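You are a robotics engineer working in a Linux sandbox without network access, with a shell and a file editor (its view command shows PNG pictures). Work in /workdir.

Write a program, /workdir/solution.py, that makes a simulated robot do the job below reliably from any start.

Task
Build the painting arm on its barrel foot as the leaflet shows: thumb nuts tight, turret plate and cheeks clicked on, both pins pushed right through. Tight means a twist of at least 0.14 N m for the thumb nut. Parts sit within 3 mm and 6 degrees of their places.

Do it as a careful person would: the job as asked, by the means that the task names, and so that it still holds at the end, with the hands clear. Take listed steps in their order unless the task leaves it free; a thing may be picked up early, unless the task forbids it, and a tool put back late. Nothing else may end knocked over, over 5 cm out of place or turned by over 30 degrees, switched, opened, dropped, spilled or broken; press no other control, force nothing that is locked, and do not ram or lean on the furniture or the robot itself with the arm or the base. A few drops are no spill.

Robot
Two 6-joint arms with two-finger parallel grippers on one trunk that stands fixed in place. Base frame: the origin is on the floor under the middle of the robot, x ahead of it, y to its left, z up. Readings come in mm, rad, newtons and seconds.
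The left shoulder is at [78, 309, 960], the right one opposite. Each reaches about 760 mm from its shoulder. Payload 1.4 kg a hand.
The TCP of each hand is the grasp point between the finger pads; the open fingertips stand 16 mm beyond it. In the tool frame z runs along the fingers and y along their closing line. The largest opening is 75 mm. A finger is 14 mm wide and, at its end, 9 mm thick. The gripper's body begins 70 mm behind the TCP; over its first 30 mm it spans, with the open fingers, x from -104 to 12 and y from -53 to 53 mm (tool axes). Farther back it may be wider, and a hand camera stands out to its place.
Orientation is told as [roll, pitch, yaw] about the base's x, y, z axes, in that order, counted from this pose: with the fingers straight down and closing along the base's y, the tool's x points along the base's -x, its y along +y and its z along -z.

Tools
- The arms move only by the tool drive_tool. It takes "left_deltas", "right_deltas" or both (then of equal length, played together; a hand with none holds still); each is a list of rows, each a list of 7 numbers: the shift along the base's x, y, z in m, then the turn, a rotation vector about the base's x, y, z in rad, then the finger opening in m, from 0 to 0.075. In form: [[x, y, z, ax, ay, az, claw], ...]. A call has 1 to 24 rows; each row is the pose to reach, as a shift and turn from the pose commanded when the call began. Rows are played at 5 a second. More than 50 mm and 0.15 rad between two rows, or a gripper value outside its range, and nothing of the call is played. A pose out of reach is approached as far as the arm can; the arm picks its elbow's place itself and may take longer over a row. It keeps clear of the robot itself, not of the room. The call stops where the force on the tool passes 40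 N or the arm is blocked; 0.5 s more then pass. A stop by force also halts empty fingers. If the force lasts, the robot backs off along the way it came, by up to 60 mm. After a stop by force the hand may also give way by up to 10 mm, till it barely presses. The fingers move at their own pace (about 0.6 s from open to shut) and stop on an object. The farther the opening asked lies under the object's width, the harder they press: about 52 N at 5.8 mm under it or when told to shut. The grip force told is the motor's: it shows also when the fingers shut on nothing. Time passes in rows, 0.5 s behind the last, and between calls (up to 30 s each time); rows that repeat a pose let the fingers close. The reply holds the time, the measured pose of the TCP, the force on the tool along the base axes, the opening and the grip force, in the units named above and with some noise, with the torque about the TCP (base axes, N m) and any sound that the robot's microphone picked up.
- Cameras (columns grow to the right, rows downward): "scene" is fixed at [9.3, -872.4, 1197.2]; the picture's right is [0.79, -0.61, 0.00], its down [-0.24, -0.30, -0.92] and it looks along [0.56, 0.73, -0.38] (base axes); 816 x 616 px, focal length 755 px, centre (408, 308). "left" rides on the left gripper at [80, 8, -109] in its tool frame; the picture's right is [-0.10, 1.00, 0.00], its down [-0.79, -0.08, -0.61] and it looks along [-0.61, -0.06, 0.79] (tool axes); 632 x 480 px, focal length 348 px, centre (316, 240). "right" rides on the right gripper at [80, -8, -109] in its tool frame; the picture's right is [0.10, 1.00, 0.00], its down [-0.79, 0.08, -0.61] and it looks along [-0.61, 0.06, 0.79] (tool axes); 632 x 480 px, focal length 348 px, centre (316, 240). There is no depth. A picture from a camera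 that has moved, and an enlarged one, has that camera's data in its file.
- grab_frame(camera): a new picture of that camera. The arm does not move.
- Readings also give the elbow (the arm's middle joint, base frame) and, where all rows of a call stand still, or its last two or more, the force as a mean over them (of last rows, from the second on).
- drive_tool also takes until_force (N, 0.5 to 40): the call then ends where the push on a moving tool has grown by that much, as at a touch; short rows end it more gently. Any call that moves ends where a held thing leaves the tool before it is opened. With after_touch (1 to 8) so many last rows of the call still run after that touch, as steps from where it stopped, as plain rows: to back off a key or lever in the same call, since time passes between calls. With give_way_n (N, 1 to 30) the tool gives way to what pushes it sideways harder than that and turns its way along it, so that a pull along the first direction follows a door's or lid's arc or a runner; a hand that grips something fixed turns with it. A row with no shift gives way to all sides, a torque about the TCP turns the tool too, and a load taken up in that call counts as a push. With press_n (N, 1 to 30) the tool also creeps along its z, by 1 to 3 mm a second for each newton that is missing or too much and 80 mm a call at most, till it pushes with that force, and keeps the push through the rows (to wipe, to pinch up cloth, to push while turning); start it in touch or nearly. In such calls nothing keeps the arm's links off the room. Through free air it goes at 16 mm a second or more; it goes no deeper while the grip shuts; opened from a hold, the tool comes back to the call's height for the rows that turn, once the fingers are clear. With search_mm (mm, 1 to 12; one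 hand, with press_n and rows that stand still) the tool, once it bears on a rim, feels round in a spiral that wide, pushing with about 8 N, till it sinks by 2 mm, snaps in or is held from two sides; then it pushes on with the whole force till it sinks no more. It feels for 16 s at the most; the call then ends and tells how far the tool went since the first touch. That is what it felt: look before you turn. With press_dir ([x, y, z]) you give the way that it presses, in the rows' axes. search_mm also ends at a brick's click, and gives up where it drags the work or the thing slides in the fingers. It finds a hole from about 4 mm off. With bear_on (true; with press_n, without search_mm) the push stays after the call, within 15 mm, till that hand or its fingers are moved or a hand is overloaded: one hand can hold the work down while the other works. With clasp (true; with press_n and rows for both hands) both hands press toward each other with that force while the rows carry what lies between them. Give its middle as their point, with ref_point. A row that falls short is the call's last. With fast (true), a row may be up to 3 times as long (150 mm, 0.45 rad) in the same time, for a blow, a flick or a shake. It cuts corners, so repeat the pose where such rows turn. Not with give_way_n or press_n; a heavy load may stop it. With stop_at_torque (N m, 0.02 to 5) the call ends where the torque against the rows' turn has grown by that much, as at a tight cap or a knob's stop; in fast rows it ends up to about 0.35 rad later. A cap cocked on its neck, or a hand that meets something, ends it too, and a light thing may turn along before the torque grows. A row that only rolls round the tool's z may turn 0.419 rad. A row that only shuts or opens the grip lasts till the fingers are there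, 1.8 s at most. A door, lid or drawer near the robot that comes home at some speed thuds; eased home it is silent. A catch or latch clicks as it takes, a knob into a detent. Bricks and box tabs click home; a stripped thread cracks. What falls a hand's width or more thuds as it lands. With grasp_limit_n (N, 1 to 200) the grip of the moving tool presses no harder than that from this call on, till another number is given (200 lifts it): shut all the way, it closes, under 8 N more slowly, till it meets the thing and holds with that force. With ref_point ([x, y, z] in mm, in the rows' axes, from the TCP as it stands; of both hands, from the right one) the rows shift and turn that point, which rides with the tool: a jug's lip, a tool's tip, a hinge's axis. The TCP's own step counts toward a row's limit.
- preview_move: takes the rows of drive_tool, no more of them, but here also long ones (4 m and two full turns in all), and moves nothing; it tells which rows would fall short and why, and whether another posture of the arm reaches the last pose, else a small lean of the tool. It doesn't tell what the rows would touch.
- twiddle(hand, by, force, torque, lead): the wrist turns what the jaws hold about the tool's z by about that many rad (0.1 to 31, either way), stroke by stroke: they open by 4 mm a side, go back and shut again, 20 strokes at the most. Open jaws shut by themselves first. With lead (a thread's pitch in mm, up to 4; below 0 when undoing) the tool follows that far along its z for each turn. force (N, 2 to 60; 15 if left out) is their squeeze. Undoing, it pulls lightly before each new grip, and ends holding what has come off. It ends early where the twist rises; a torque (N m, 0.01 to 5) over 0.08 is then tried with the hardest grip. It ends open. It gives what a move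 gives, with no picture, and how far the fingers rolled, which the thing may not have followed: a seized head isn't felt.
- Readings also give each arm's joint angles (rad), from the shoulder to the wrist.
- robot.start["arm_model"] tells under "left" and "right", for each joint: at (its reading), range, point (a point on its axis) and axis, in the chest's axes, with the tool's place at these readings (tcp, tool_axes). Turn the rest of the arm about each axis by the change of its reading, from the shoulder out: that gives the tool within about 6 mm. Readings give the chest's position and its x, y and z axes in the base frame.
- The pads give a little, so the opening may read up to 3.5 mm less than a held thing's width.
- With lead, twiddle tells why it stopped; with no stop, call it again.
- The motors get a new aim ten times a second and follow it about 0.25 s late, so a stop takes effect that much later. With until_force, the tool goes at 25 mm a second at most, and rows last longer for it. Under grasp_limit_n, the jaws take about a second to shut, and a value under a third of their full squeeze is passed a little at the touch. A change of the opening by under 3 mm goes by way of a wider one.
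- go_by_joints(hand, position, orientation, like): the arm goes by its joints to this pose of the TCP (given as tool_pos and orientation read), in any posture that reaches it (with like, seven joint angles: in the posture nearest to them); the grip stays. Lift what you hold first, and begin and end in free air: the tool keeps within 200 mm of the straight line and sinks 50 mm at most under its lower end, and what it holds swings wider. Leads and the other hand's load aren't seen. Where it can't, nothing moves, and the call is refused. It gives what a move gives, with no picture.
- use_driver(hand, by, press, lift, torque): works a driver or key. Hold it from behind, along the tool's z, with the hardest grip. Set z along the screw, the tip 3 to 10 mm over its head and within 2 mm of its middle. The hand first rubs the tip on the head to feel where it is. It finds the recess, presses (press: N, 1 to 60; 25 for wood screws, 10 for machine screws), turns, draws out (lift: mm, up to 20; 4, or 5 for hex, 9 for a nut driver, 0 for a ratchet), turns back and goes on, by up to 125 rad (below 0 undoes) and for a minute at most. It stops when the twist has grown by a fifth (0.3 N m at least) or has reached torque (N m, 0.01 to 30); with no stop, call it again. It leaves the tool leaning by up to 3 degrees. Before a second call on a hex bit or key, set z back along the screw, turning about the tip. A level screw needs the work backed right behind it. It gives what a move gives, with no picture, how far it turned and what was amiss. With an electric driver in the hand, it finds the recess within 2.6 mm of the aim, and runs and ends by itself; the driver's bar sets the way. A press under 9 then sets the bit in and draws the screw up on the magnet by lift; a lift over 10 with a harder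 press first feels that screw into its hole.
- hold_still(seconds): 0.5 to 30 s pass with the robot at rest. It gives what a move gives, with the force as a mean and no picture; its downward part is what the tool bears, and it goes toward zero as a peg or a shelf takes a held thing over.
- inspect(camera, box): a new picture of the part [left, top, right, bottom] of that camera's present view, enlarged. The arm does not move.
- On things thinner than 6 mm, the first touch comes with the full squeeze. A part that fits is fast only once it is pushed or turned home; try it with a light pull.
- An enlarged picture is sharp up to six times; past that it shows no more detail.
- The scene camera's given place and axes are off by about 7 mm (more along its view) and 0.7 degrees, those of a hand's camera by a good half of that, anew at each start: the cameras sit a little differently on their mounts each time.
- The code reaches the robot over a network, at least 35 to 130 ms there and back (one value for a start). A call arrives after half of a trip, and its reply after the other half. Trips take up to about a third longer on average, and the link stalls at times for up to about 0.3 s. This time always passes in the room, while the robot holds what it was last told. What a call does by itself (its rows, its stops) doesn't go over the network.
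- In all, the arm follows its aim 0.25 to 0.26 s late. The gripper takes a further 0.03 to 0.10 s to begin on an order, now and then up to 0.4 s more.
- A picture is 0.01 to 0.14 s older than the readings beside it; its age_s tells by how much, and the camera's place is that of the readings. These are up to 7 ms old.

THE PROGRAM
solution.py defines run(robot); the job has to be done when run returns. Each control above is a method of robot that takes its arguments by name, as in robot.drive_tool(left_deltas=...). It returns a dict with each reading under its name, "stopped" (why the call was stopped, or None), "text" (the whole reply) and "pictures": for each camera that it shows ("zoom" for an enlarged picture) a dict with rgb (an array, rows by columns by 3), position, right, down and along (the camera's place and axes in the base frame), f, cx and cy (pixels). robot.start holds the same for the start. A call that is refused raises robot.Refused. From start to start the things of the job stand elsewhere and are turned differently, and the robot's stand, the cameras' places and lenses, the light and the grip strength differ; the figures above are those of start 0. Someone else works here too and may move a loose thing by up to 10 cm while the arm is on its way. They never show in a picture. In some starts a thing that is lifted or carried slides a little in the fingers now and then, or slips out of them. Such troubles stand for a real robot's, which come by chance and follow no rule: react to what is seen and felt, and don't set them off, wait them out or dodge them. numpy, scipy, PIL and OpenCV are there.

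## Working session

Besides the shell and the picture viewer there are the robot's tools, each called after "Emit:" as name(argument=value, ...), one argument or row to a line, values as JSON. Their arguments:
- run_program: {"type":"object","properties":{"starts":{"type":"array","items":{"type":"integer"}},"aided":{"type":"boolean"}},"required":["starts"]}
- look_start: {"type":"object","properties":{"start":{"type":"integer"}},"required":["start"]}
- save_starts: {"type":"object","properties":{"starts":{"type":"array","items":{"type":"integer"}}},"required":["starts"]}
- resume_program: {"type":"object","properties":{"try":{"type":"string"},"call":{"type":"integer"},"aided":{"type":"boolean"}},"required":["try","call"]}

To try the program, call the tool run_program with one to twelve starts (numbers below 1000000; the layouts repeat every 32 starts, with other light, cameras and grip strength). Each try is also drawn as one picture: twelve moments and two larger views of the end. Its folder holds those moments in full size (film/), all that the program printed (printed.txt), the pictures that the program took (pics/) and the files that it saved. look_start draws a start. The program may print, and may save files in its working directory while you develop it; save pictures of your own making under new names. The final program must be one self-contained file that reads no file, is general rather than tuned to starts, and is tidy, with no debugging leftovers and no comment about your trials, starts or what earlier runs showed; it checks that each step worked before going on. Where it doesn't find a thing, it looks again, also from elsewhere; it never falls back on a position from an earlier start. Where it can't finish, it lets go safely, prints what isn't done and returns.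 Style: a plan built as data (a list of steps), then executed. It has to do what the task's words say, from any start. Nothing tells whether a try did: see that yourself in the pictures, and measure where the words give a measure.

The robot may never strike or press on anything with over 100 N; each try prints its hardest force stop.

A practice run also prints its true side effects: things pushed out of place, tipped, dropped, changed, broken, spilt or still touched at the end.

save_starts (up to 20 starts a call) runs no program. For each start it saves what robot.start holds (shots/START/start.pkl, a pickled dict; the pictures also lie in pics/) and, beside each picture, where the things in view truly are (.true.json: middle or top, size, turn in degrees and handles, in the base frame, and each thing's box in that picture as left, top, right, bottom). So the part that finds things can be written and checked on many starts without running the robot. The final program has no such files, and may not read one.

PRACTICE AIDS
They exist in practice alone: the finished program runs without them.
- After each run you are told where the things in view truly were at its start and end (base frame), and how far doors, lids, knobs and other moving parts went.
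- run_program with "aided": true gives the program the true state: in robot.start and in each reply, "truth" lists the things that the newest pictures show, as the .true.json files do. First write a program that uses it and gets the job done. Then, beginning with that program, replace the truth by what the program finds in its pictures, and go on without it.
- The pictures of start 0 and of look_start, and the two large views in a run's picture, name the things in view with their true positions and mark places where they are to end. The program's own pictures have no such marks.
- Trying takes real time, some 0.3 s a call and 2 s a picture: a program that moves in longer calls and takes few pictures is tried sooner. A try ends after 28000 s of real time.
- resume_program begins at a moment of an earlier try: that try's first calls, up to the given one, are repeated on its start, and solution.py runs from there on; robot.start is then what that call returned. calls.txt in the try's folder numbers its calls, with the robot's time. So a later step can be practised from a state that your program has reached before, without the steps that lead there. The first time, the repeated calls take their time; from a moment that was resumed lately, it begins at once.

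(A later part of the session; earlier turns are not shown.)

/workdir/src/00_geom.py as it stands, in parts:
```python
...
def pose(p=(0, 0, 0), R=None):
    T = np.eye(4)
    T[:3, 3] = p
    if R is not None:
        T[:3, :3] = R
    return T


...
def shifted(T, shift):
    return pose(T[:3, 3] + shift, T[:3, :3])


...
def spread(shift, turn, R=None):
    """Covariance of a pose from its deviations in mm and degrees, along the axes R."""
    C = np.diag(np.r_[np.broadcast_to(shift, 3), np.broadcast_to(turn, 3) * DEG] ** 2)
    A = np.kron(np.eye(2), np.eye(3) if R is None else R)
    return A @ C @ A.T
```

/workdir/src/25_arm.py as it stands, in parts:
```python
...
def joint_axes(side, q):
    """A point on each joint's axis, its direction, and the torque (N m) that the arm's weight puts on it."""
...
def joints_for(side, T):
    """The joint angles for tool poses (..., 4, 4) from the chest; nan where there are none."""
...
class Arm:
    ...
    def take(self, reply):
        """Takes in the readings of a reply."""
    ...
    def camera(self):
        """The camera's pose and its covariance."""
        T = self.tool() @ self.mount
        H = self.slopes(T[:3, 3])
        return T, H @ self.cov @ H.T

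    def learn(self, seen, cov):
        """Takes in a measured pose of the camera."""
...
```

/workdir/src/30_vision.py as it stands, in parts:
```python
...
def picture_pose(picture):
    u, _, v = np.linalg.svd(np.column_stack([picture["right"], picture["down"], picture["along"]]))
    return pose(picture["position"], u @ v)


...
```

```bash
cd /workdir; cat dev/truth.py dev/hb.py dev/loc2.py dev/fitfinger.py; cat solution.py; ls runs; cat shots/0/pics/*scene.true.json | head -80; ls shots/0/pics
```

```text
import json,numpy as np
def truth(s):
    seen={}
    for c in ('scene','left','right'):
        for t in json.load(open(f'/workdir/shots/{s}/pics/000_{c}.true.json'))['things']:
            seen[(t['name'],tuple(t['centre']))]=t
    return [seen[k] for k in sorted(seen)]
import pickle,sys
from g2 import *
class H:
    def __init__(s,robot):
        s.robot=robot;s.last=robot.start;s.cmd={h:read_pose(s.last,h) for h in SIDE};s.log=[];s.wid={h:75 for h in SIDE}
        s.things=robot.start['truth']
        b=[t for t in s.things if t['name']=='bridge plate'][0]['centre'];s.O=np.array([b[0]+35+10,b[1]-95,752])
    def move(s,h,T,w=None,**k):
        if w is not None: s.wid[h]=w
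        C=s.cmd[h];d=T[:3,3]-C[:3,3];a=logR(T[:3,:3]@C[:3,:3].T)
        n=int(max(np.linalg.norm(d)/40,np.linalg.norm(a)/.13))+2
        s.last=s.robot.drive_tool(**{h+'_deltas':[[*(d*min(i+1,n)/n/1e3),*(a*min(i+1,n)/n),s.wid[h]/1e3] for i in range(min(n+2,24))]},**k)
        s.cmd[h]=T
        if s.last['stopped'] or 'out of reach' in s.last['text']: print(s.last['stopped'],s.last['text'][-400:])
    def shot(s,h,cam,box=None,tag=''):
        r=s.robot.inspect(camera=cam,box=[float(b) for b in box]) if box is not None else s.robot.grab_frame(camera=cam)
        p=list(r['pictures'].values())[0];L=s.last
        s.log.append(dict(h=h,cam=cam,tag=tag,pic=p,cmd=s.cmd[h].copy(),T=read_pose(L,h),q=read_q(L,h),w=L[h+'_width'],F=L[h+'_force'],zoom=box is not None))
        return View(p,s.O)
    def zoom(s,h,cam,v,X,size,tag):
        u=v.px(X);r=v.f*size/np.linalg.norm(X-v.T[:3,3])/2;H_,W=v.rgb.shape[:2];a=r*W/H_
        u=np.clip(u,[a,r],[W-a,H_-r])
        return s.shot(h,cam,[u[0]-a,u[1]-r,u[0]+a,u[1]+r],tag)
    def save(s): pickle.dump(dict(O=s.O,log=s.log,things=s.things),open('log.pkl','wb'))
def okq(q): return q is not None and (q>LO+.06).all() and (q<HI-.06).all() and q[2]>.45
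from cad import *
W=[(make('mat')[0],pose()),(make('barrel')[0],pose())]
for r in sys.argv[1:]:
    D=pickle.load(open(f'runs/{r}/log.pkl','rb'));T=None;O=D['O'];t0=time.time();o=[]
    S=[l for l in D['log'] if l['cam']=='scene'][:6];vs=[View(l['pic'],shifted(picture_pose(l['pic']),-O)) for l in S];T0=vs[0].T.copy()
    f=fit_camera(vs[:1],spread(10,.9),W,W,rounds=5);print('scene',gap(T0,vs[0].T),f.score,f.doubt())
    for v in vs: v.T=vs[0].T
    f=fit_camera(vs,spread(.5,.05),W,W,rounds=3);print('scene',gap(T0,vs[0].T),f.score,f.doubt())
    for k,l in enumerate(D['log']):
        if l['cam']=='scene': l['Tm']=vs[0].T;continue
        v=View(l['pic'],shifted(picture_pose(l['pic']),-O));p0=v.eye.copy()
        if not l['zoom']:
            T=None
            if square_to_grid(v):
                step_to_grid(v);f=fit_camera([v],spread(1.5,.4),W)
                s=cell_scores(v,W,1);v.T=shifted(v.T,s[0][1])
                if f.support>25 and f.score>.3: T=v.T
                o.append(f'{k}:{(v.eye-p0).round().astype(int).tolist()} {f.score:.2f} {s[0][0]:.0f}/{s[1][0]:.0f}')
        elif T is not None:
            v.T=T;u=View(D['log'][k-1]['pic'],T);f=fit_camera([u,v],spread(.3,.1),W,rounds=2);T=v.T;D['log'][k-1]['Tm']=T
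        l['Tm']=T
    print(r,time.time()-t0,' | '.join(o))
    pickle.dump(D,open(f'runs/{r}/log.pkl','wb'))
save([draw(v,W) for v in vs],3,scale=.8)
from cad import *
from scipy.spatial import cKDTree
import kin
Z=[10,-5,-20,-35,-48]
P=np.array([[3,-7,0,2.5],[4,-18,0,5],[4.5,-33,0,10],[5,-50,0,17],[5,-72,0,22]],float)
def finger(P,s):
    L=[layer(rect(p[1],p[0],s*p[2],s*p[3]),z) for p,z in zip(P,Z)]
    return Shape([np.r_[a,b] for a,b in zip(L,L[1:])],step=1.0)
body=Shape([box(-100,8,-40,40,-90,-62)])
runs=['007_start0','007_start6'];obs=[];M=[]
for ri,r in enumerate(runs):
    L=pickle.load(open(f'runs/{r}/log.pkl','rb'))['log']
    for k,l in enumerate(L):
        if l['tag'] in('self','grip') and l['cam']!='scene':
            m=inv(l['T'])@picture_pose(l['pic'])
            obs.append((ri,View(l['pic'],l['Tm']),l['Tm'],l['w']))
            if l['tag']=='grip': obs.append((ri,View(L[k+2]['pic'],L[k+2]['Tm']),l['Tm'],l['w']))
    M.append(inv(m))
print('mount',inv(M[0]));M0=[m.copy() for m in M];P0=P.copy();dw=0
for sig in(3,2.5,2,1.5,1,.7,.5,.4,.3,.2):
    n=P.size+13;H=np.zeros((n,n));g=np.zeros(n);sc=[]
    for s in(1,-1):
        sh=finger(P,s);ot=finger(P,-s);feat=lambda s:np.c_[s.points,2*(s.n1+s.n2),np.abs(s.tangents)*2];dP=[]
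        for k in range(P.size):
            Q=P.copy();Q.flat[k]+=.05;s2=finger(Q,s);j=cKDTree(feat(s2)).query(feat(sh))[1];e=s2.points[j]-sh.points;t=s2.tangents[j]
            e=(e-t*(e*t).sum(1)[:,None])/.05;e[norm(e,axis=1)>2.5]=0;dP.append(e)
        dP=np.array(dP);tree=cKDTree(sh.points)
        for ri,v,C,w in obs:
            tool=C@M[ri];T=tool@pose([0,s*(w+dw)/2,0]);To=tool@pose([0,-s*(w+dw)/2,0])
            X,D,wt=v.outline(sh,T,[(ot,To),(body,tool)],700);loc=put(inv(T),X);ok=(wt==1)&(loc[:,2]>-46);X,D,wt,loc=X[ok],D[ok],wt[ok],loc[ok]
            if len(X)<10: continue
            idx=tree.query(loc)[1];pr=Probes(v,X,D,wt,tool[:3,3],spread(sig,.01));px=sig*v.f/np.median(v.depth(X))
            tg,wo=pr.nearest(np.zeros(6),max(px*1.3,1.2));J=np.zeros((len(X),n));sc.append(wo.mean());R=tool[:3,:3]
            J[:,:P.size]=np.einsum('knj,nj->nk',dP[:,idx]@R.T,pr.J[:,:3]);J[:,P.size+6*ri:][:,:6]=pr.J@np.kron(np.eye(2),R);J[:,-1]=pr.J[:,:3]@R[:,1]*s/2
            ww=wo/max(px,1)**2;H+=(J*ww[:,None]).T@J;g+=J.T@(ww*tg)
    pri=np.r_[np.full(P.size,.1),np.tile(1/(np.array([3,3,3,.4*DEG,.4*DEG,.4*DEG]))**2,2),1e4];pri[2]=1e4
    off=np.r_[(P-P0).ravel(),*[gap(pose(),inv(a)@b) for a,b in zip(M0,M)],dw]
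    x=np.linalg.solve(H+np.diag(pri),g-pri*off);P+=x[:P.size].reshape(P.shape);dw+=x[-1]
    for ri in(0,1): d=x[P.size+6*ri:][:6];M[ri]=M[ri]@pose(d[:3],rot(d[3:]))
print(P,dw,np.mean(sc),[gap(pose(),inv(a)@b)*[1,1,1,57,57,57] for a,b in zip(M0,M)])
for ri,r in enumerate(runs):
    L=pickle.load(open(f'runs/{r}/log.pkl','rb'))['log']
    for l in L:
        if l['tag']=='touch':
            T=l['Tm']@M[ri];print(r,'TCP z %.2f'%T[2,3],'front/back tip',put(T,[[P[0,0],0,10],[P[0,1],0,10]])[:,2],'read',l['T'][2,3]-752,'F',l['F'][2],l['w'])
    A=[];b=[]
    for l in L:
        if l['tag']=='grip' and l['cam']!='scene':
            T=l['Tm']@M[ri];w=put(l['T'],[-44,0,0]);A.append(np.c_[T[:2,:2],-np.eye(2)]);b.append(w[:2]-T[:2,3])
    print('axis at',np.linalg.lstsq(np.vstack(A),np.concatenate(b),rcond=None)[0][:2])
ims=[cv2.resize(draw(v,[(finger(P,s),C@M[ri]@pose([0,s*w/2,0])) for s in(1,-1)]),(632,480),interpolation=cv2.INTER_AREA) for ri,v,C,w in [obs[k] for k in(0,3,6,12,33,39)]]
save(ims,3)
import sys
sys.path.insert(0,'/workdir/dev')
from hb import *
def run(robot):
    m=H(robot);O=m.O=m.O+[-10,-30,0]
    th={t['name']:t for t in m.things}
    rec=[]
    def drive(h,rows,tag,**k):
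        r=robot.drive_tool(**{h+'_deltas':[[*(np.array(x[:3])/1e3),*x[3:6],m.wid[h]/1e3] for x in rows]},**k)
        m.last=r;rec.append(dict(h=h,tag=tag,rows=rows,k=k,cmd0=m.cmd[h].copy(),r={a:b for a,b in r.items() if a not in('pictures','truth')}))
        x=np.array(rows[-1],float);C=m.cmd[h];m.cmd[h]=pose(C[:3,3]+x[:3],rot(x[3:6])@C[:3,:3])
    m.move('left',pose([280,480,1000],DOWN));m.move('right',pose([280,-480,1000],DOWN))
    sv=m.shot('left','scene',tag='scene')
    for n in('upper link','pink wrist brush','shoulder pin','elbow pin','forearm'): m.zoom('left','scene',sv,np.array(th[n]['centre'])-O,170,n)
    h='right';s=1
    def aim(c,yaw,dist,look=0,tilt=0):
        az=np.arctan2(c[1]+300*s,c[0]-60)
        for dt in (0,.1,.2,.3,.45,.6):
            R=rz(az)@ry(-dt)@rz(yaw)@ry(-tilt)@DOWN
            d=R@[-np.sin(look),0,np.cos(look)]
            T=pose(c-d*dist-R@[80,0,-109],R)
            if okq(ik(h,T)): return T
    if th['forearm']['centre'][1]<-100:
        c=np.array(th['forearm']['centre'],float)
        for yaw in(-.8,0,.8):
            T=aim(c,yaw,255,.2,-.15)
            if T is None: continue
            m.move(h,T);v=m.shot(h,h,tag='forearm');m.zoom(h,h,v,c-O,170,'forearm')
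    m.move(h,pose([400,-300,960],DOWN))
    for n in('shoulder pin','elbow pin'):
        c=np.array(th[n]['centre'],float)
        for yaw in(-1.57,0,1.57):
            T=aim(c,yaw,190,.5)
            if T is None: continue
            m.move(h,T);v=m.shot(h,h,tag=n);m.zoom(h,h,v,c-O,85,n)
    c=np.array([400,-200,930.])
    for w in(75,50,25,10,0):
        m.move(h,pose(c,DOWN),w);m.shot(h,h,tag='self')
    az=np.arctan2(100,340)
    for yaw,w in((-1.9,75),(-1.2,75),(-.5,75),(.3,75),(1.1,75),(1.9,75),(1.9,20),(1.1,20),(.3,20),(-.5,20),(-1.2,20)):
        m.move(h,pose(c,rz(az+yaw)@DOWN),w);m.shot(h,h,tag='grip');m.zoom(h,'scene',sv,c+[0,0,80]-O,330,'grip');m.zoom(h,'scene',sv,c+[0,0,30]-O,150,'gripz')
    m.move(h,pose(O+[-100,-60,110],rz(.5)@ry(-.2)@DOWN),0)
    m.shot(h,h,tag='small');Z=[0]*6
    drive(h,[Z]*3,'still');drive(h,[Z]*10,'still')
    for ax in range(3):
        for d in(.5,.5,1,1,2,4,-.5,-.5,-1,-1,-2,-4):
            x=list(Z);x[ax]=d;drive(h,[x],f'small{ax}')
            if abs(d)>=2: m.shot(h,h,tag='small')
    drive(h,[Z]*10,'still')
    m.move(h,pose(O+[-100,-60,45],rz(.5)@ry(-.2)@DOWN),0);drive(h,[Z]*3,'still');m.shot(h,h,tag='touch')
    drive(h,[[0,0,-5*k,0,0,0] for k in range(1,9)],'touch',until_force=6)
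    drive(h,[Z]*3,'still');m.shot(h,h,tag='touch')
    for d in(-2,-2,-2,-2,4,4,4,4): drive(h,[[0,0,d,0,0,0]]*3,'push');m.shot(h,h,tag='touch')
    drive(h,[[0,0,20,0,0,0]]*3,'up')
    drive(h,[Z]*15,'press',press_n=8);drive(h,[Z]*3,'still');m.shot(h,h,tag='touch')
    drive(h,[[0,0,20,0,0,0]]*3,'up');drive(h,[[0,0,20,0,0,0]]*3,'up')
    m.save();pickle.dump(rec,open('rec.pkl','wb'))
002_start1
003_start0
004_start0
005_start11
005_start5
006_start11
006_start15
007_start0
007_start6
{"time_s": 0.0, "things": [{"name": "base servo", "centre": [427.0, 241.0, 770.0], "size": [54.0, 20.0, 60.0], "yaw": 77.0, "tilt": 0, "foot_top_z": [740.0, 800.0], "box": [196, 266, 214, 303]}, {"name": "battery", "centre": [584.0, 188.0, 776.0], "size": [17.0, 26.0, 48.0], "yaw": -156.0, "tilt": 0, "foot_top_z": [752.0, 800.0], "box": [295, 256, 315, 286]}, {"name": "spacer", "centre": [397.0, -137.0, 758.0], "size": [15.0, 15.0, 12.0], "yaw": 137.0, "tilt": 0, "foot_top_z": [752.0, 764.0], "box": [299, 378, 312, 392]}, {"name": "spacer", "centre": [430.0, 109.0, 758.0], "size": [15.0, 15.0, 12.0], "yaw": 130.0, "tilt": 0, "foot_top_z": [752.0, 764.0], "box": [237, 312, 248, 323]}, {"name": "bridge plate", "centre": [525.0, 20.0, 762.0], "size": [40.0, 106.0, 5.0], "yaw": -90.0, "tilt": 0, "foot_top_z": [760.0, 765.0], "box": [292, 305, 360, 331]}, {"name": "bearing ring", "centre": [530.0, 100.0, 763.0], "size": [44.0, 44.0, 6.0], "yaw": -90.0, "tilt": 0, "foot_top_z": [760.0, 766.0], "box": [289, 293, 318, 307]}, {"name": "upper link", "centre": [640.0, -425.0, 809.0], "size": [24.0, 24.0, 114.0], "yaw": -90.0, "tilt": 0, "foot_top_z": [752.0, 866.0], "box": [604, 325, 644, 415]}, {"name": "forearm", "centre": [497.0, -511.0, 748.0], "size": [152.0, 20.0, 39.0], "yaw": -162.0, "tilt": 90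, "foot_top_z": [734.0, 762.0], "box": [547, 455, 632, 567]}, {"name": "shoulder pin", "centre": [446.0, -235.0, 767.0], "size": [14.0, 56.0, 14.0], "yaw": -90.0, "tilt": 0, "foot_top_z": [760.0, 774.0], "box": [360, 388, 403, 410]}, {"name": "elbow pin", "centre": [440.0, -295.0, 767.0], "size": [14.0, 44.0, 14.0], "yaw": -90.0, "tilt": 0, "foot_top_z": [760.0, 774.0], "box": [391, 412, 426, 432]}, {"name": "wrist block", "centre": [735.0, -59.0, 751.0], "size": [56.0, 32.0, 22.0], "yaw": 162.0, "tilt": 0, "foot_top_z": [740.0, 762.0], "box": [448, 295, 489, 319]}, {"name": "wrist servo", "centre": [528.0, -402.0, 767.0], "size": [12.0, 32.0, 30.0], "yaw": 132.0, "tilt": 0, "foot_top_z": [752.0, 782.0], "box": [528, 422, 541, 452]}, {"name": "pink wrist brush", "centre": [480.0, -415.0, 799.0], "size": [13.0, 13.0, 90.0], "yaw": -90.0, "tilt": 0, "foot_top_z": [754.0, 844.0], "box": [507, 387, 521, 412]}, {"name": "thumb nut", "centre": [462.0, 160.0, 758.0], "size": [20.0, 20.0, 13.0], "yaw": 57.0, "tilt": 0, "foot_top_z": [752.0, 765.0], "box": [240, 296, 254, 307]}, {"name": "thumb nut", "centre": [504.0, 210.0, 758.0], "size": [20.0, 20.0, 13.0], "yaw": -131.0, "tilt": 0, "foot_top_z": [752.0, 765.0], "box": [250, 281, 263, 292]}, {"name": "turret plate", "centre": [630.0, 82.0, 765.0], "size": [78.0, 57.0, 10.0], "yaw": -90.0, "tilt": 0, "foot_top_z": [760.0, 770.0], "box": [341, 277, 384, 300]}]}000_left.json
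000_left.png
000_left.true.json
000_right.json
000_right.png
000_right.true.json
000_scene.json
000_scene.png
000_scene.true.json
```

View /workdir/view/leaf_r.png

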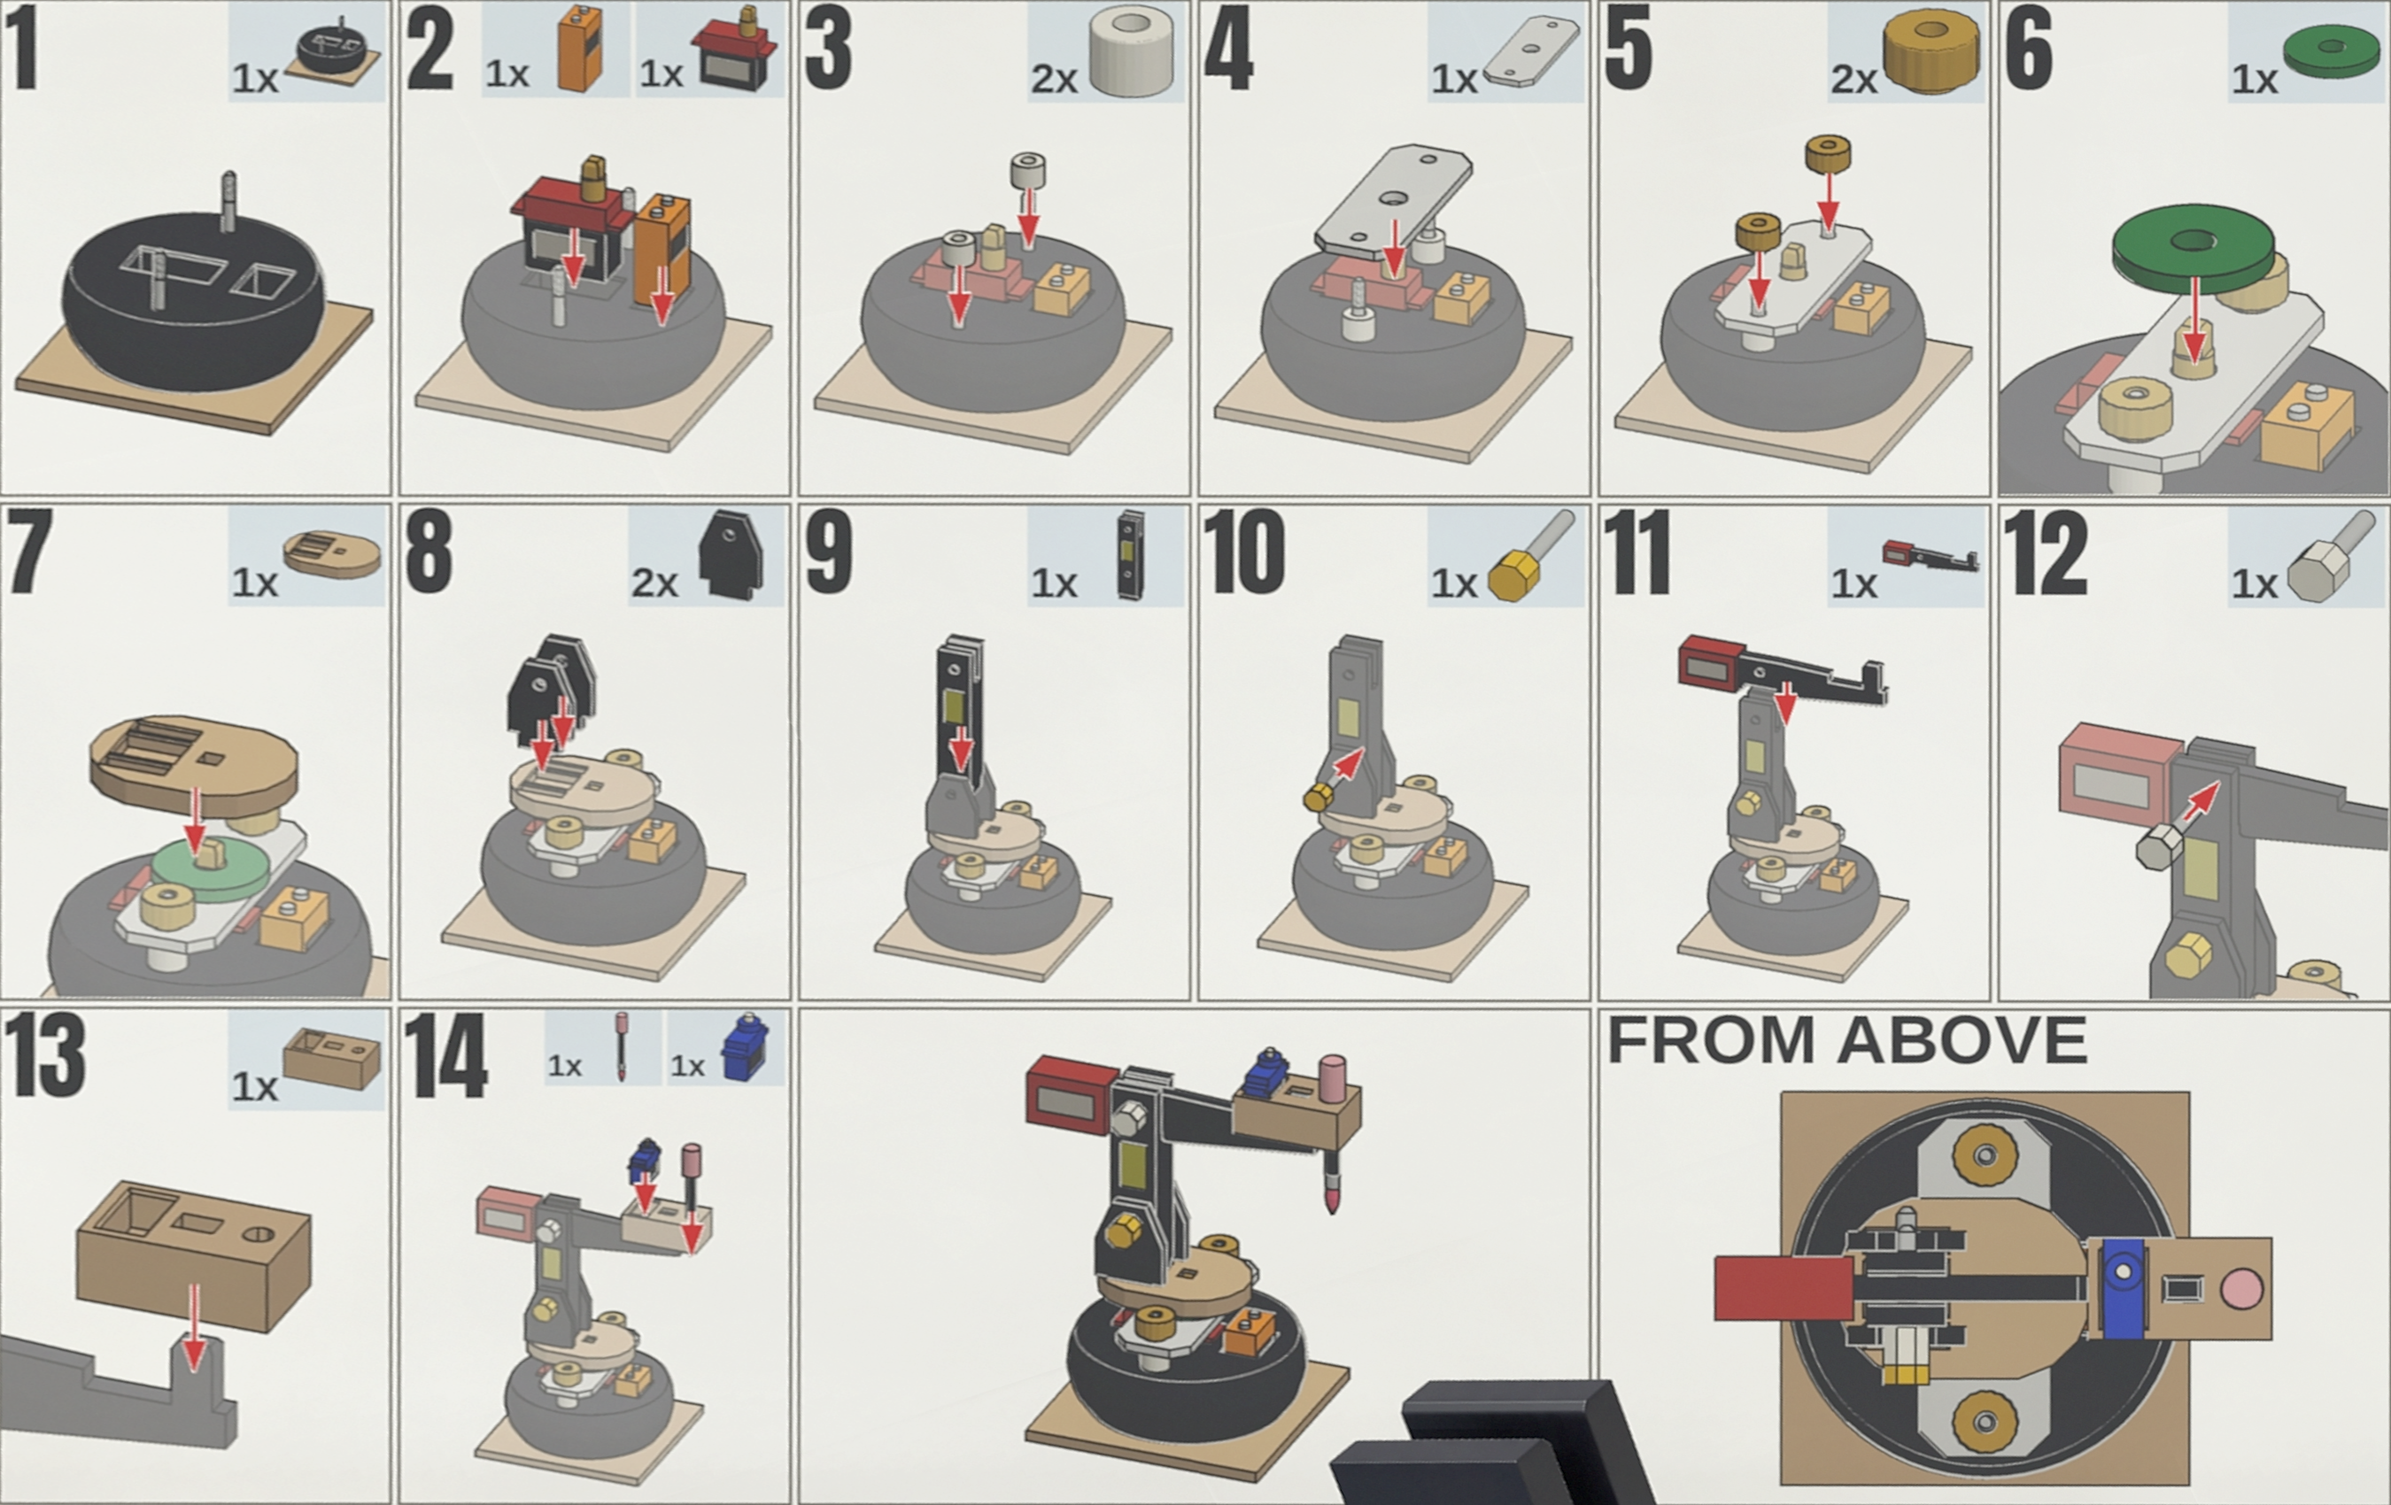

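View /workdir/start0/pics/000_scene.png

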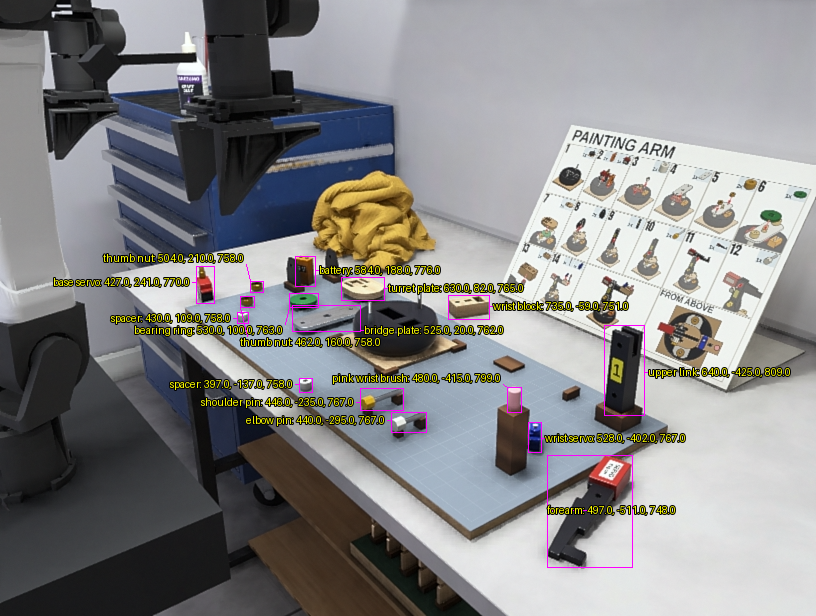

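```bash
cd /workdir; cat > dev/t_kal.py <<'E'
from lib import *
A=[];B=[]
for r in ['006_start11','006_start15','007_start0','007_start6']:
    D=pickle.load(open(f'runs/{r}/log.pkl','rb'));O=D['O']
    for h in SIDES:
        L=[l for l in D['log'] if l['cam']==h and not l['zoom']]
        if not L: continue
        arm=Arm(h,pose(vec(0,0,960.2)-O),inv(L[0]['T'])@picture_pose(L[0]['pic']));o=[]
        for l in L:
            q=np.array(l['q']);q=np.delete(q,2) if len(q)==7 else q
            arm.take({h+'_joint angles':np.insert(q,2,0),h+'_tool_pos':[0,0,0],h+'_orientation':[0,0,0],h+'_width':75,h+'_force':[0,0,0],h+'_wrist_torque':[0,0,0]})
            if l['tag'] not in('touch','small'):
                qc=joints_for(arm.side,shifted(l['cmd'],[0,0,-960.2]));A.append(joint_axes(arm.side,q)[2]);B.append(qc-q)
            if l.get('Tm') is None: continue
            T,C=arm.camera();g=gap(T,l['Tm']);o.append('%.1f/%.1f,%.1f'%(norm(g[:3]),np.sqrt(np.trace(C[:3,:3])),norm(g[3:])/DEG))
            arm.learn(l['Tm'],spread(.25,.06))
        print(r,h,' '.join(o[:22]));print('   ',arm.errors[:6]/DEG,arm.errors[6:12]*1e3,arm.errors[12:15])
A=np.array(A);B=np.array(B);ok=~np.isnan(B).any(1);A=A[ok];B=B[ok]
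for j in range(6):
    k=(A[:,j]@B[:,j])/(A[:,j]@A[:,j]+1e-6);print(j,'k %.5f'%k,'tau',A[:,j].min().round(2),A[:,j].max().round(2),'mean %.4f sd %.4f res %.4f'%(B[:,j].mean(),B[:,j].std(),np.median(np.abs(B[:,j]-k*A[:,j]))*1.48))
E
PYTHONPATH=dev python dev/t_kal.py
```

```text
Traceback (most recent call last):
  File "/workdir/dev/t_kal.py", line 1, in <module>
    from lib import *
  File "/workdir/dev/lib.py", line 2, in <module>
    for _f in sorted(glob.glob('/workdir/src/[0-9]*.py')): exec(compile(open(_f).read(),_f,'exec'))
                                                           ~~~~^^^^^^^^^^^^^^^^^^^^^^^^^^^^^^^^^^^^
  File "/workdir/src/00_geom.py", line 3, in <module>
    import cv2
ModuleNotFoundError: No module named 'cv2'
```

```bash
cd /workdir; echo $PYTHONPATH; python dev/t_kal.py
```

```text
006_start11 right 36.2/16.8,3.7 7.0/4.0,0.5 3.1/2.9,0.7 2.6/2.7,0.4 2.3/2.2,0.3 2.5/1.6,0.3 0.4/1.5,0.4 1.1/1.6,0.2 2.6/1.7,0.3 5.0/1.6,1.2 2.3/1.6,0.5 0.6/1.8,0.2 1.0/1.5,0.4 0.5/1.6,0.3 1.2/1.5,0.3 0.8/1.5,0.2 1.2/1.5,0.1 1.8/1.5,0.3 1.4/1.5,0.3 1.1/1.4,0.1 1.2/1.4,0.3 0.8/1.5,0.1
    [ 0.05 -0.   -0.35 -1.26  0.09  2.62] [ 0.    0.72  2.1  16.68 23.16  0.  ] [ 5.19 28.05  0.56]
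006_start11 left 25.4/19.2,3.2 1.5/1.7,0.4 2.4/3.4,0.2 3.6/3.0,0.1 4.0/2.4,0.3 1.7/1.7,0.4 1.6/1.9,0.2 1.2/1.9,0.3 0.7/1.7,0.1 1.2/1.3,0.1 0.5/1.7,0.2 1.4/1.5,0.2 0.5/1.6,0.1 0.9/1.7,0.0 0.8/1.5,0.2 1.7/1.6,0.3 1.7/1.6,0.2 1.1/1.5,0.3 0.7/1.5,0.1
    [ 0.34 -0.08 -0.44 -0.78  1.87 -1.52] [ 0.    0.42  2.78 12.63 24.64  0.  ] [ 7.26 26.83  1.24]
006_start15 right 36.4/18.6,1.5 6.6/5.4,0.4 2.5/1.9,0.1 2.2/2.3,0.2 3.4/1.9,0.3 3.3/2.2,0.5 2.4/1.8,0.3 4.0/1.7,0.5 1.2/1.6,0.2 0.5/1.6,0.2 1.5/1.6,0.2 1.1/1.6,0.1 1.0/1.5,0.4 2.2/1.6,0.5 2.2/1.7,0.2 2.4/1.4,0.1 1.0/1.6,0.1 1.1/1.5,0.2
    [ 0.12  0.6  -0.49  1.12  0.41  1.15] [ 0.    0.38  1.45 15.82 23.56  0.  ] [14.85 27.83  1.56]
006_start15 left 34.8/18.8,2.7 7.6/3.6,1.3 4.3/2.7,0.3 11.0/1.7,3.4 8.8/2.5,1.2 1.2/1.2,0.2 4.6/1.9,2.6 5.0/2.0,1.1 10.5/2.1,0.9 1.4/1.6,0.9 8.8/1.9,1.1 3.2/1.5,0.9 2.7/1.5,1.2 2.0/1.6,0.4 5.6/1.5,1.0 1.5/1.5,0.3 1.4/1.5,0.3 2.9/1.5,0.3 0.8/1.4,0.6 2.2/1.5,0.2 2.3/1.5,0.2 0.8/1.4,0.4
    [ 0.03  2.81 -1.91 -3.62 -0.65  2.07] [ 0.   -3.04 12.84 -0.96 19.08  0.  ] [ 3.28 32.98 10.62]
007_start0 right 4.6/17.6,1.4 4.1/3.1,0.5 3.5/4.5,0.6 1.1/2.2,0.1 0.5/2.2,0.1 2.1/1.7,0.4 0.5/0.8,0.0 1.6/0.7,0.2 1.7/2.4,0.3 0.3/0.7,0.2 0.6/0.6,0.2 0.5/0.5,0.2 0.4/0.3,0.1 0.8/1.7,0.2 0.8/1.4,0.2 0.8/1.4,0.1 0.6/1.5,0.2 1.4/1.5,0.1 1.3/1.5,0.1 1.1/0.8,0.2 1.6/1.4,0.4 1.3/1.4,0.3
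    [ 0.05  0.24 -0.31  2.18  1.12  0.27] [ 0.    0.54  1.    8.46 21.52  0.  ] [ 7.79  2.13 -7.87]
007_start6 right 14.5/18.6,2.6 10.7/4.0,0.6 1.7/2.5,0.3 0.9/1.8,0.1 0.7/0.9,0.1 1.2/0.7,0.1 1.6/2.2,0.2 0.6/0.7,0.1 0.2/0.6,0.2 0.7/0.5,0.2 0.5/0.5,0.1 1.5/1.9,0.1 1.5/1.5,0.3 0.6/1.4,0.2 1.0/1.5,0.2 1.5/1.6,0.2 1.6/1.6,0.4 1.5/0.8,0.2 1.3/1.4,0.2 1.0/1.4,0.2 0.8/1.4,0.2 0.6/1.4,0.2
    [-0.02  0.23 -0.29 -0.96 -0.51 -0.41] [ 0.    0.55  0.8  13.06 24.39  0.  ] [-4.64 -1.24  4.05]
0 k 0.00000 tau 0.0 0.0 mean -0.0445 sd 0.0842 res 0.0183
1 k -0.00369 tau 1.63 12.68 mean -0.0261 sd 0.1526 res 0.0629
2 k 0.00577 tau 3.85 5.15 mean 0.0247 sd 0.2834 res 0.1053
3 k 0.60447 tau -0.35 0.69 mean 0.0050 sd 0.1986 res 0.1034
4 k 1.58452 tau -0.08 0.17 mean 0.0284 sd 0.0678 res 0.0002
5 k 0.00000 tau -0.0 0.0 mean 0.0923 sd 0.7735 res 0.3794
```

```bash
cd /workdir; cat > dev/t_droop.py <<'E'
from lib import *
for r in ['007_start0','007_start6','006_start11']:
    D=pickle.load(open(f'runs/{r}/log.pkl','rb'));O=D['O'];n=0
    for l in D['log']:
        if l['cam']=='scene' or l['zoom'] or l['tag'] in('touch','small'): continue
        s=SIDES[l['h']];q=np.array(l['q']);q=np.delete(q,2) if len(q)==7 else q
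        qc=joints_for(s,shifted(l['cmd'],[0,0,-960.2]));n+=1
        if n%3==0: print(r[4:],l['h'][0],l['tag'][:5],((qc-q)*1e3).round().astype(int),joint_axes(s,q)[2][1:5],gap(l['cmd'],l['T'])[:3].round(1))
E
python dev/t_droop.py
```

```text
start0 r forea [  0 -13  15 -13   6  -2] [11.19  4.93  0.23 -0.08] [-0.3  1.1 -2.4]
start0 r shoul [ 3 -6  6 -7  2 -2] [ 8.79  4.19 -0.01  0.  ] [-0.  -1.1 -0.9]
start0 r elbow [-132   45  -78   27   -5  565] [ 8.05  4.06 -0.01 -0.  ] [ 4.8 56.1 -1.6]
start0 r self [-194 -113  185  -76    0  506] [ 9.36  4.69 -0.01 -0.  ] [ 6.4 54.9  2.1]
start0 r grip [-147 -197  272  -81    5  560] [ 8.45  4.67 -0.01  0.  ] [ 6.1 55.4 -0.2]
start0 r grip [-185  -65   97  -43    0  508] [ 9.01  4.68 -0.02 -0.  ] [ 6.  55.6 -0.7]
start0 r grip [-121  -57   75  -20   -5  273] [ 7.38  4.64 -0.   -0.  ] [ 6.3 56.5 -0.3]
start0 r grip [-166 -132  200  -78    4  240] [ 9.39  4.69 -0.01  0.  ] [ 5.6 55.3 -0.7]
start6 r shoul [ 2 -2 -1 -1  0 -7] [ 9.55  4.32 -0.   -0.  ] [-0.5 -1.  -0.5]
start6 r elbow [-113    9  -18    6   -3  562] [ 8.76  4.18 -0.   -0.  ] [ 2.7 55.7 -1. ]
start6 r self [-197 -108  164  -59    0  485] [ 9.33  4.69 -0.   -0.  ] [ 4.3 56.4 -1.2]
start6 r grip [-150 -183  246  -71    5  544] [ 8.34  4.66 -0.01  0.  ] [ 2.4 55.6 -1.7]
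start6 r grip [-187  -50   72  -29    0  492] [ 8.91  4.68 -0.01 -0.  ] [ 2.5 55.6 -1.1]
start6 r grip [-126  -45   57  -13   -5  276] [ 7.28  4.64 -0.   -0.  ] [ 3.  56.4 -0.1]
start6 r grip [-169 -120  179  -68    2  240] [ 9.31  4.69 -0.01  0.  ] [ 2.8 55.9 -1.3]
start11 r wrist [-1 -3  3 -5 -5 -4] [ 4.8   4.44 -0.01 -0.  ] [-0.1 -0.5  0.6]
start11 r upper [ 4 -1  0 -2  7  1] [10.47  4.69 -0.    0.  ] [-0.8  0.1 -1.5]
start11 r pink  [ 1 -3  4 -5 -2 -5] [ 5.84  4.44 -0.   -0.  ] [-0.5 -0.1 -0. ]
start11 r forea [ 0 -1  1 -1  4 -1] [ 9.56  4.67 -0.    0.  ] [-0.2  1.1 -0.9]
start11 r elbow [ 1 -5  1  7 -3 -3] [ 3.68  4.45  0.   -0.  ] [ 2.  -0.8 -0.7]
start11 r base  [  7  -4  20 -16  -7 152] [ 1.63  4.26 -0.   -0.  ] [ 9.2 -3.2  4.2]
start11 r rests [  4 -11  30 -24   4 145] [10.27  4.62 -0.01  0.  ] [ 7.6 -1.8  2.2]
start11 r shoul [ 11   5  11 -19  -9 159] [ 4.51  4.18 -0.   -0.01] [ 7.6 -4.1  3.9]
start11 r wrist [  2 -12  24 -18   1 147] [11.33  4.9   0.21 -0.  ] [ 6.8 -1.8  0.6]
start11 r batte [ 14  13  -4 -16  -9 161] [ 5.39  4.19 -0.01 -0.01] [ 6.8 -3.6  2.6]
start11 r barre [  8   1  10 -20   0 157] [ 9.71  4.53 -0.01 -0.  ] [ 6.4 -2.5  2.9]
start11 r pocke [  9   1  12 -17   0 156] [ 9.81  4.58 -0.01 -0.  ] [ 8.  -2.7  3.3]
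start11 r space [ 14  12  -6 -11  -2 159] [ 8.11  4.4  -0.01 -0.  ] [ 7.2 -3.2  2.7]
start11 l pocke [  20   83 -175   -3  -34  921] [10.77  4.89  0.29 -0.03] [ 9.9 12.6 -0.7]
start11 l bridg [ -23  -28   59 -103   51  874] [11.85  4.58 -0.11  0.03] [10.9  9.3  2.3]
start11 l turre [ -24  -96  188 -172   54  874] [12.34  4.72  0.1   0.03] [8.9 9.8 0.2]
start11 l beari [  18 -247  448 -157   74  826] [11.86  4.76  0.06  0.05] [ 71.5 -11.   -5. ]
start11 l thumb [   3 -273  530 -206   68  810] [11.84  4.55 -0.14  0.04] [ 73.  -12.1  -1.8]
start11 l cheek [ -26 -133  284  -78   65 1114] [12.05  4.55 -0.11  0.04] [57.9 -3.6 -2.3]
```

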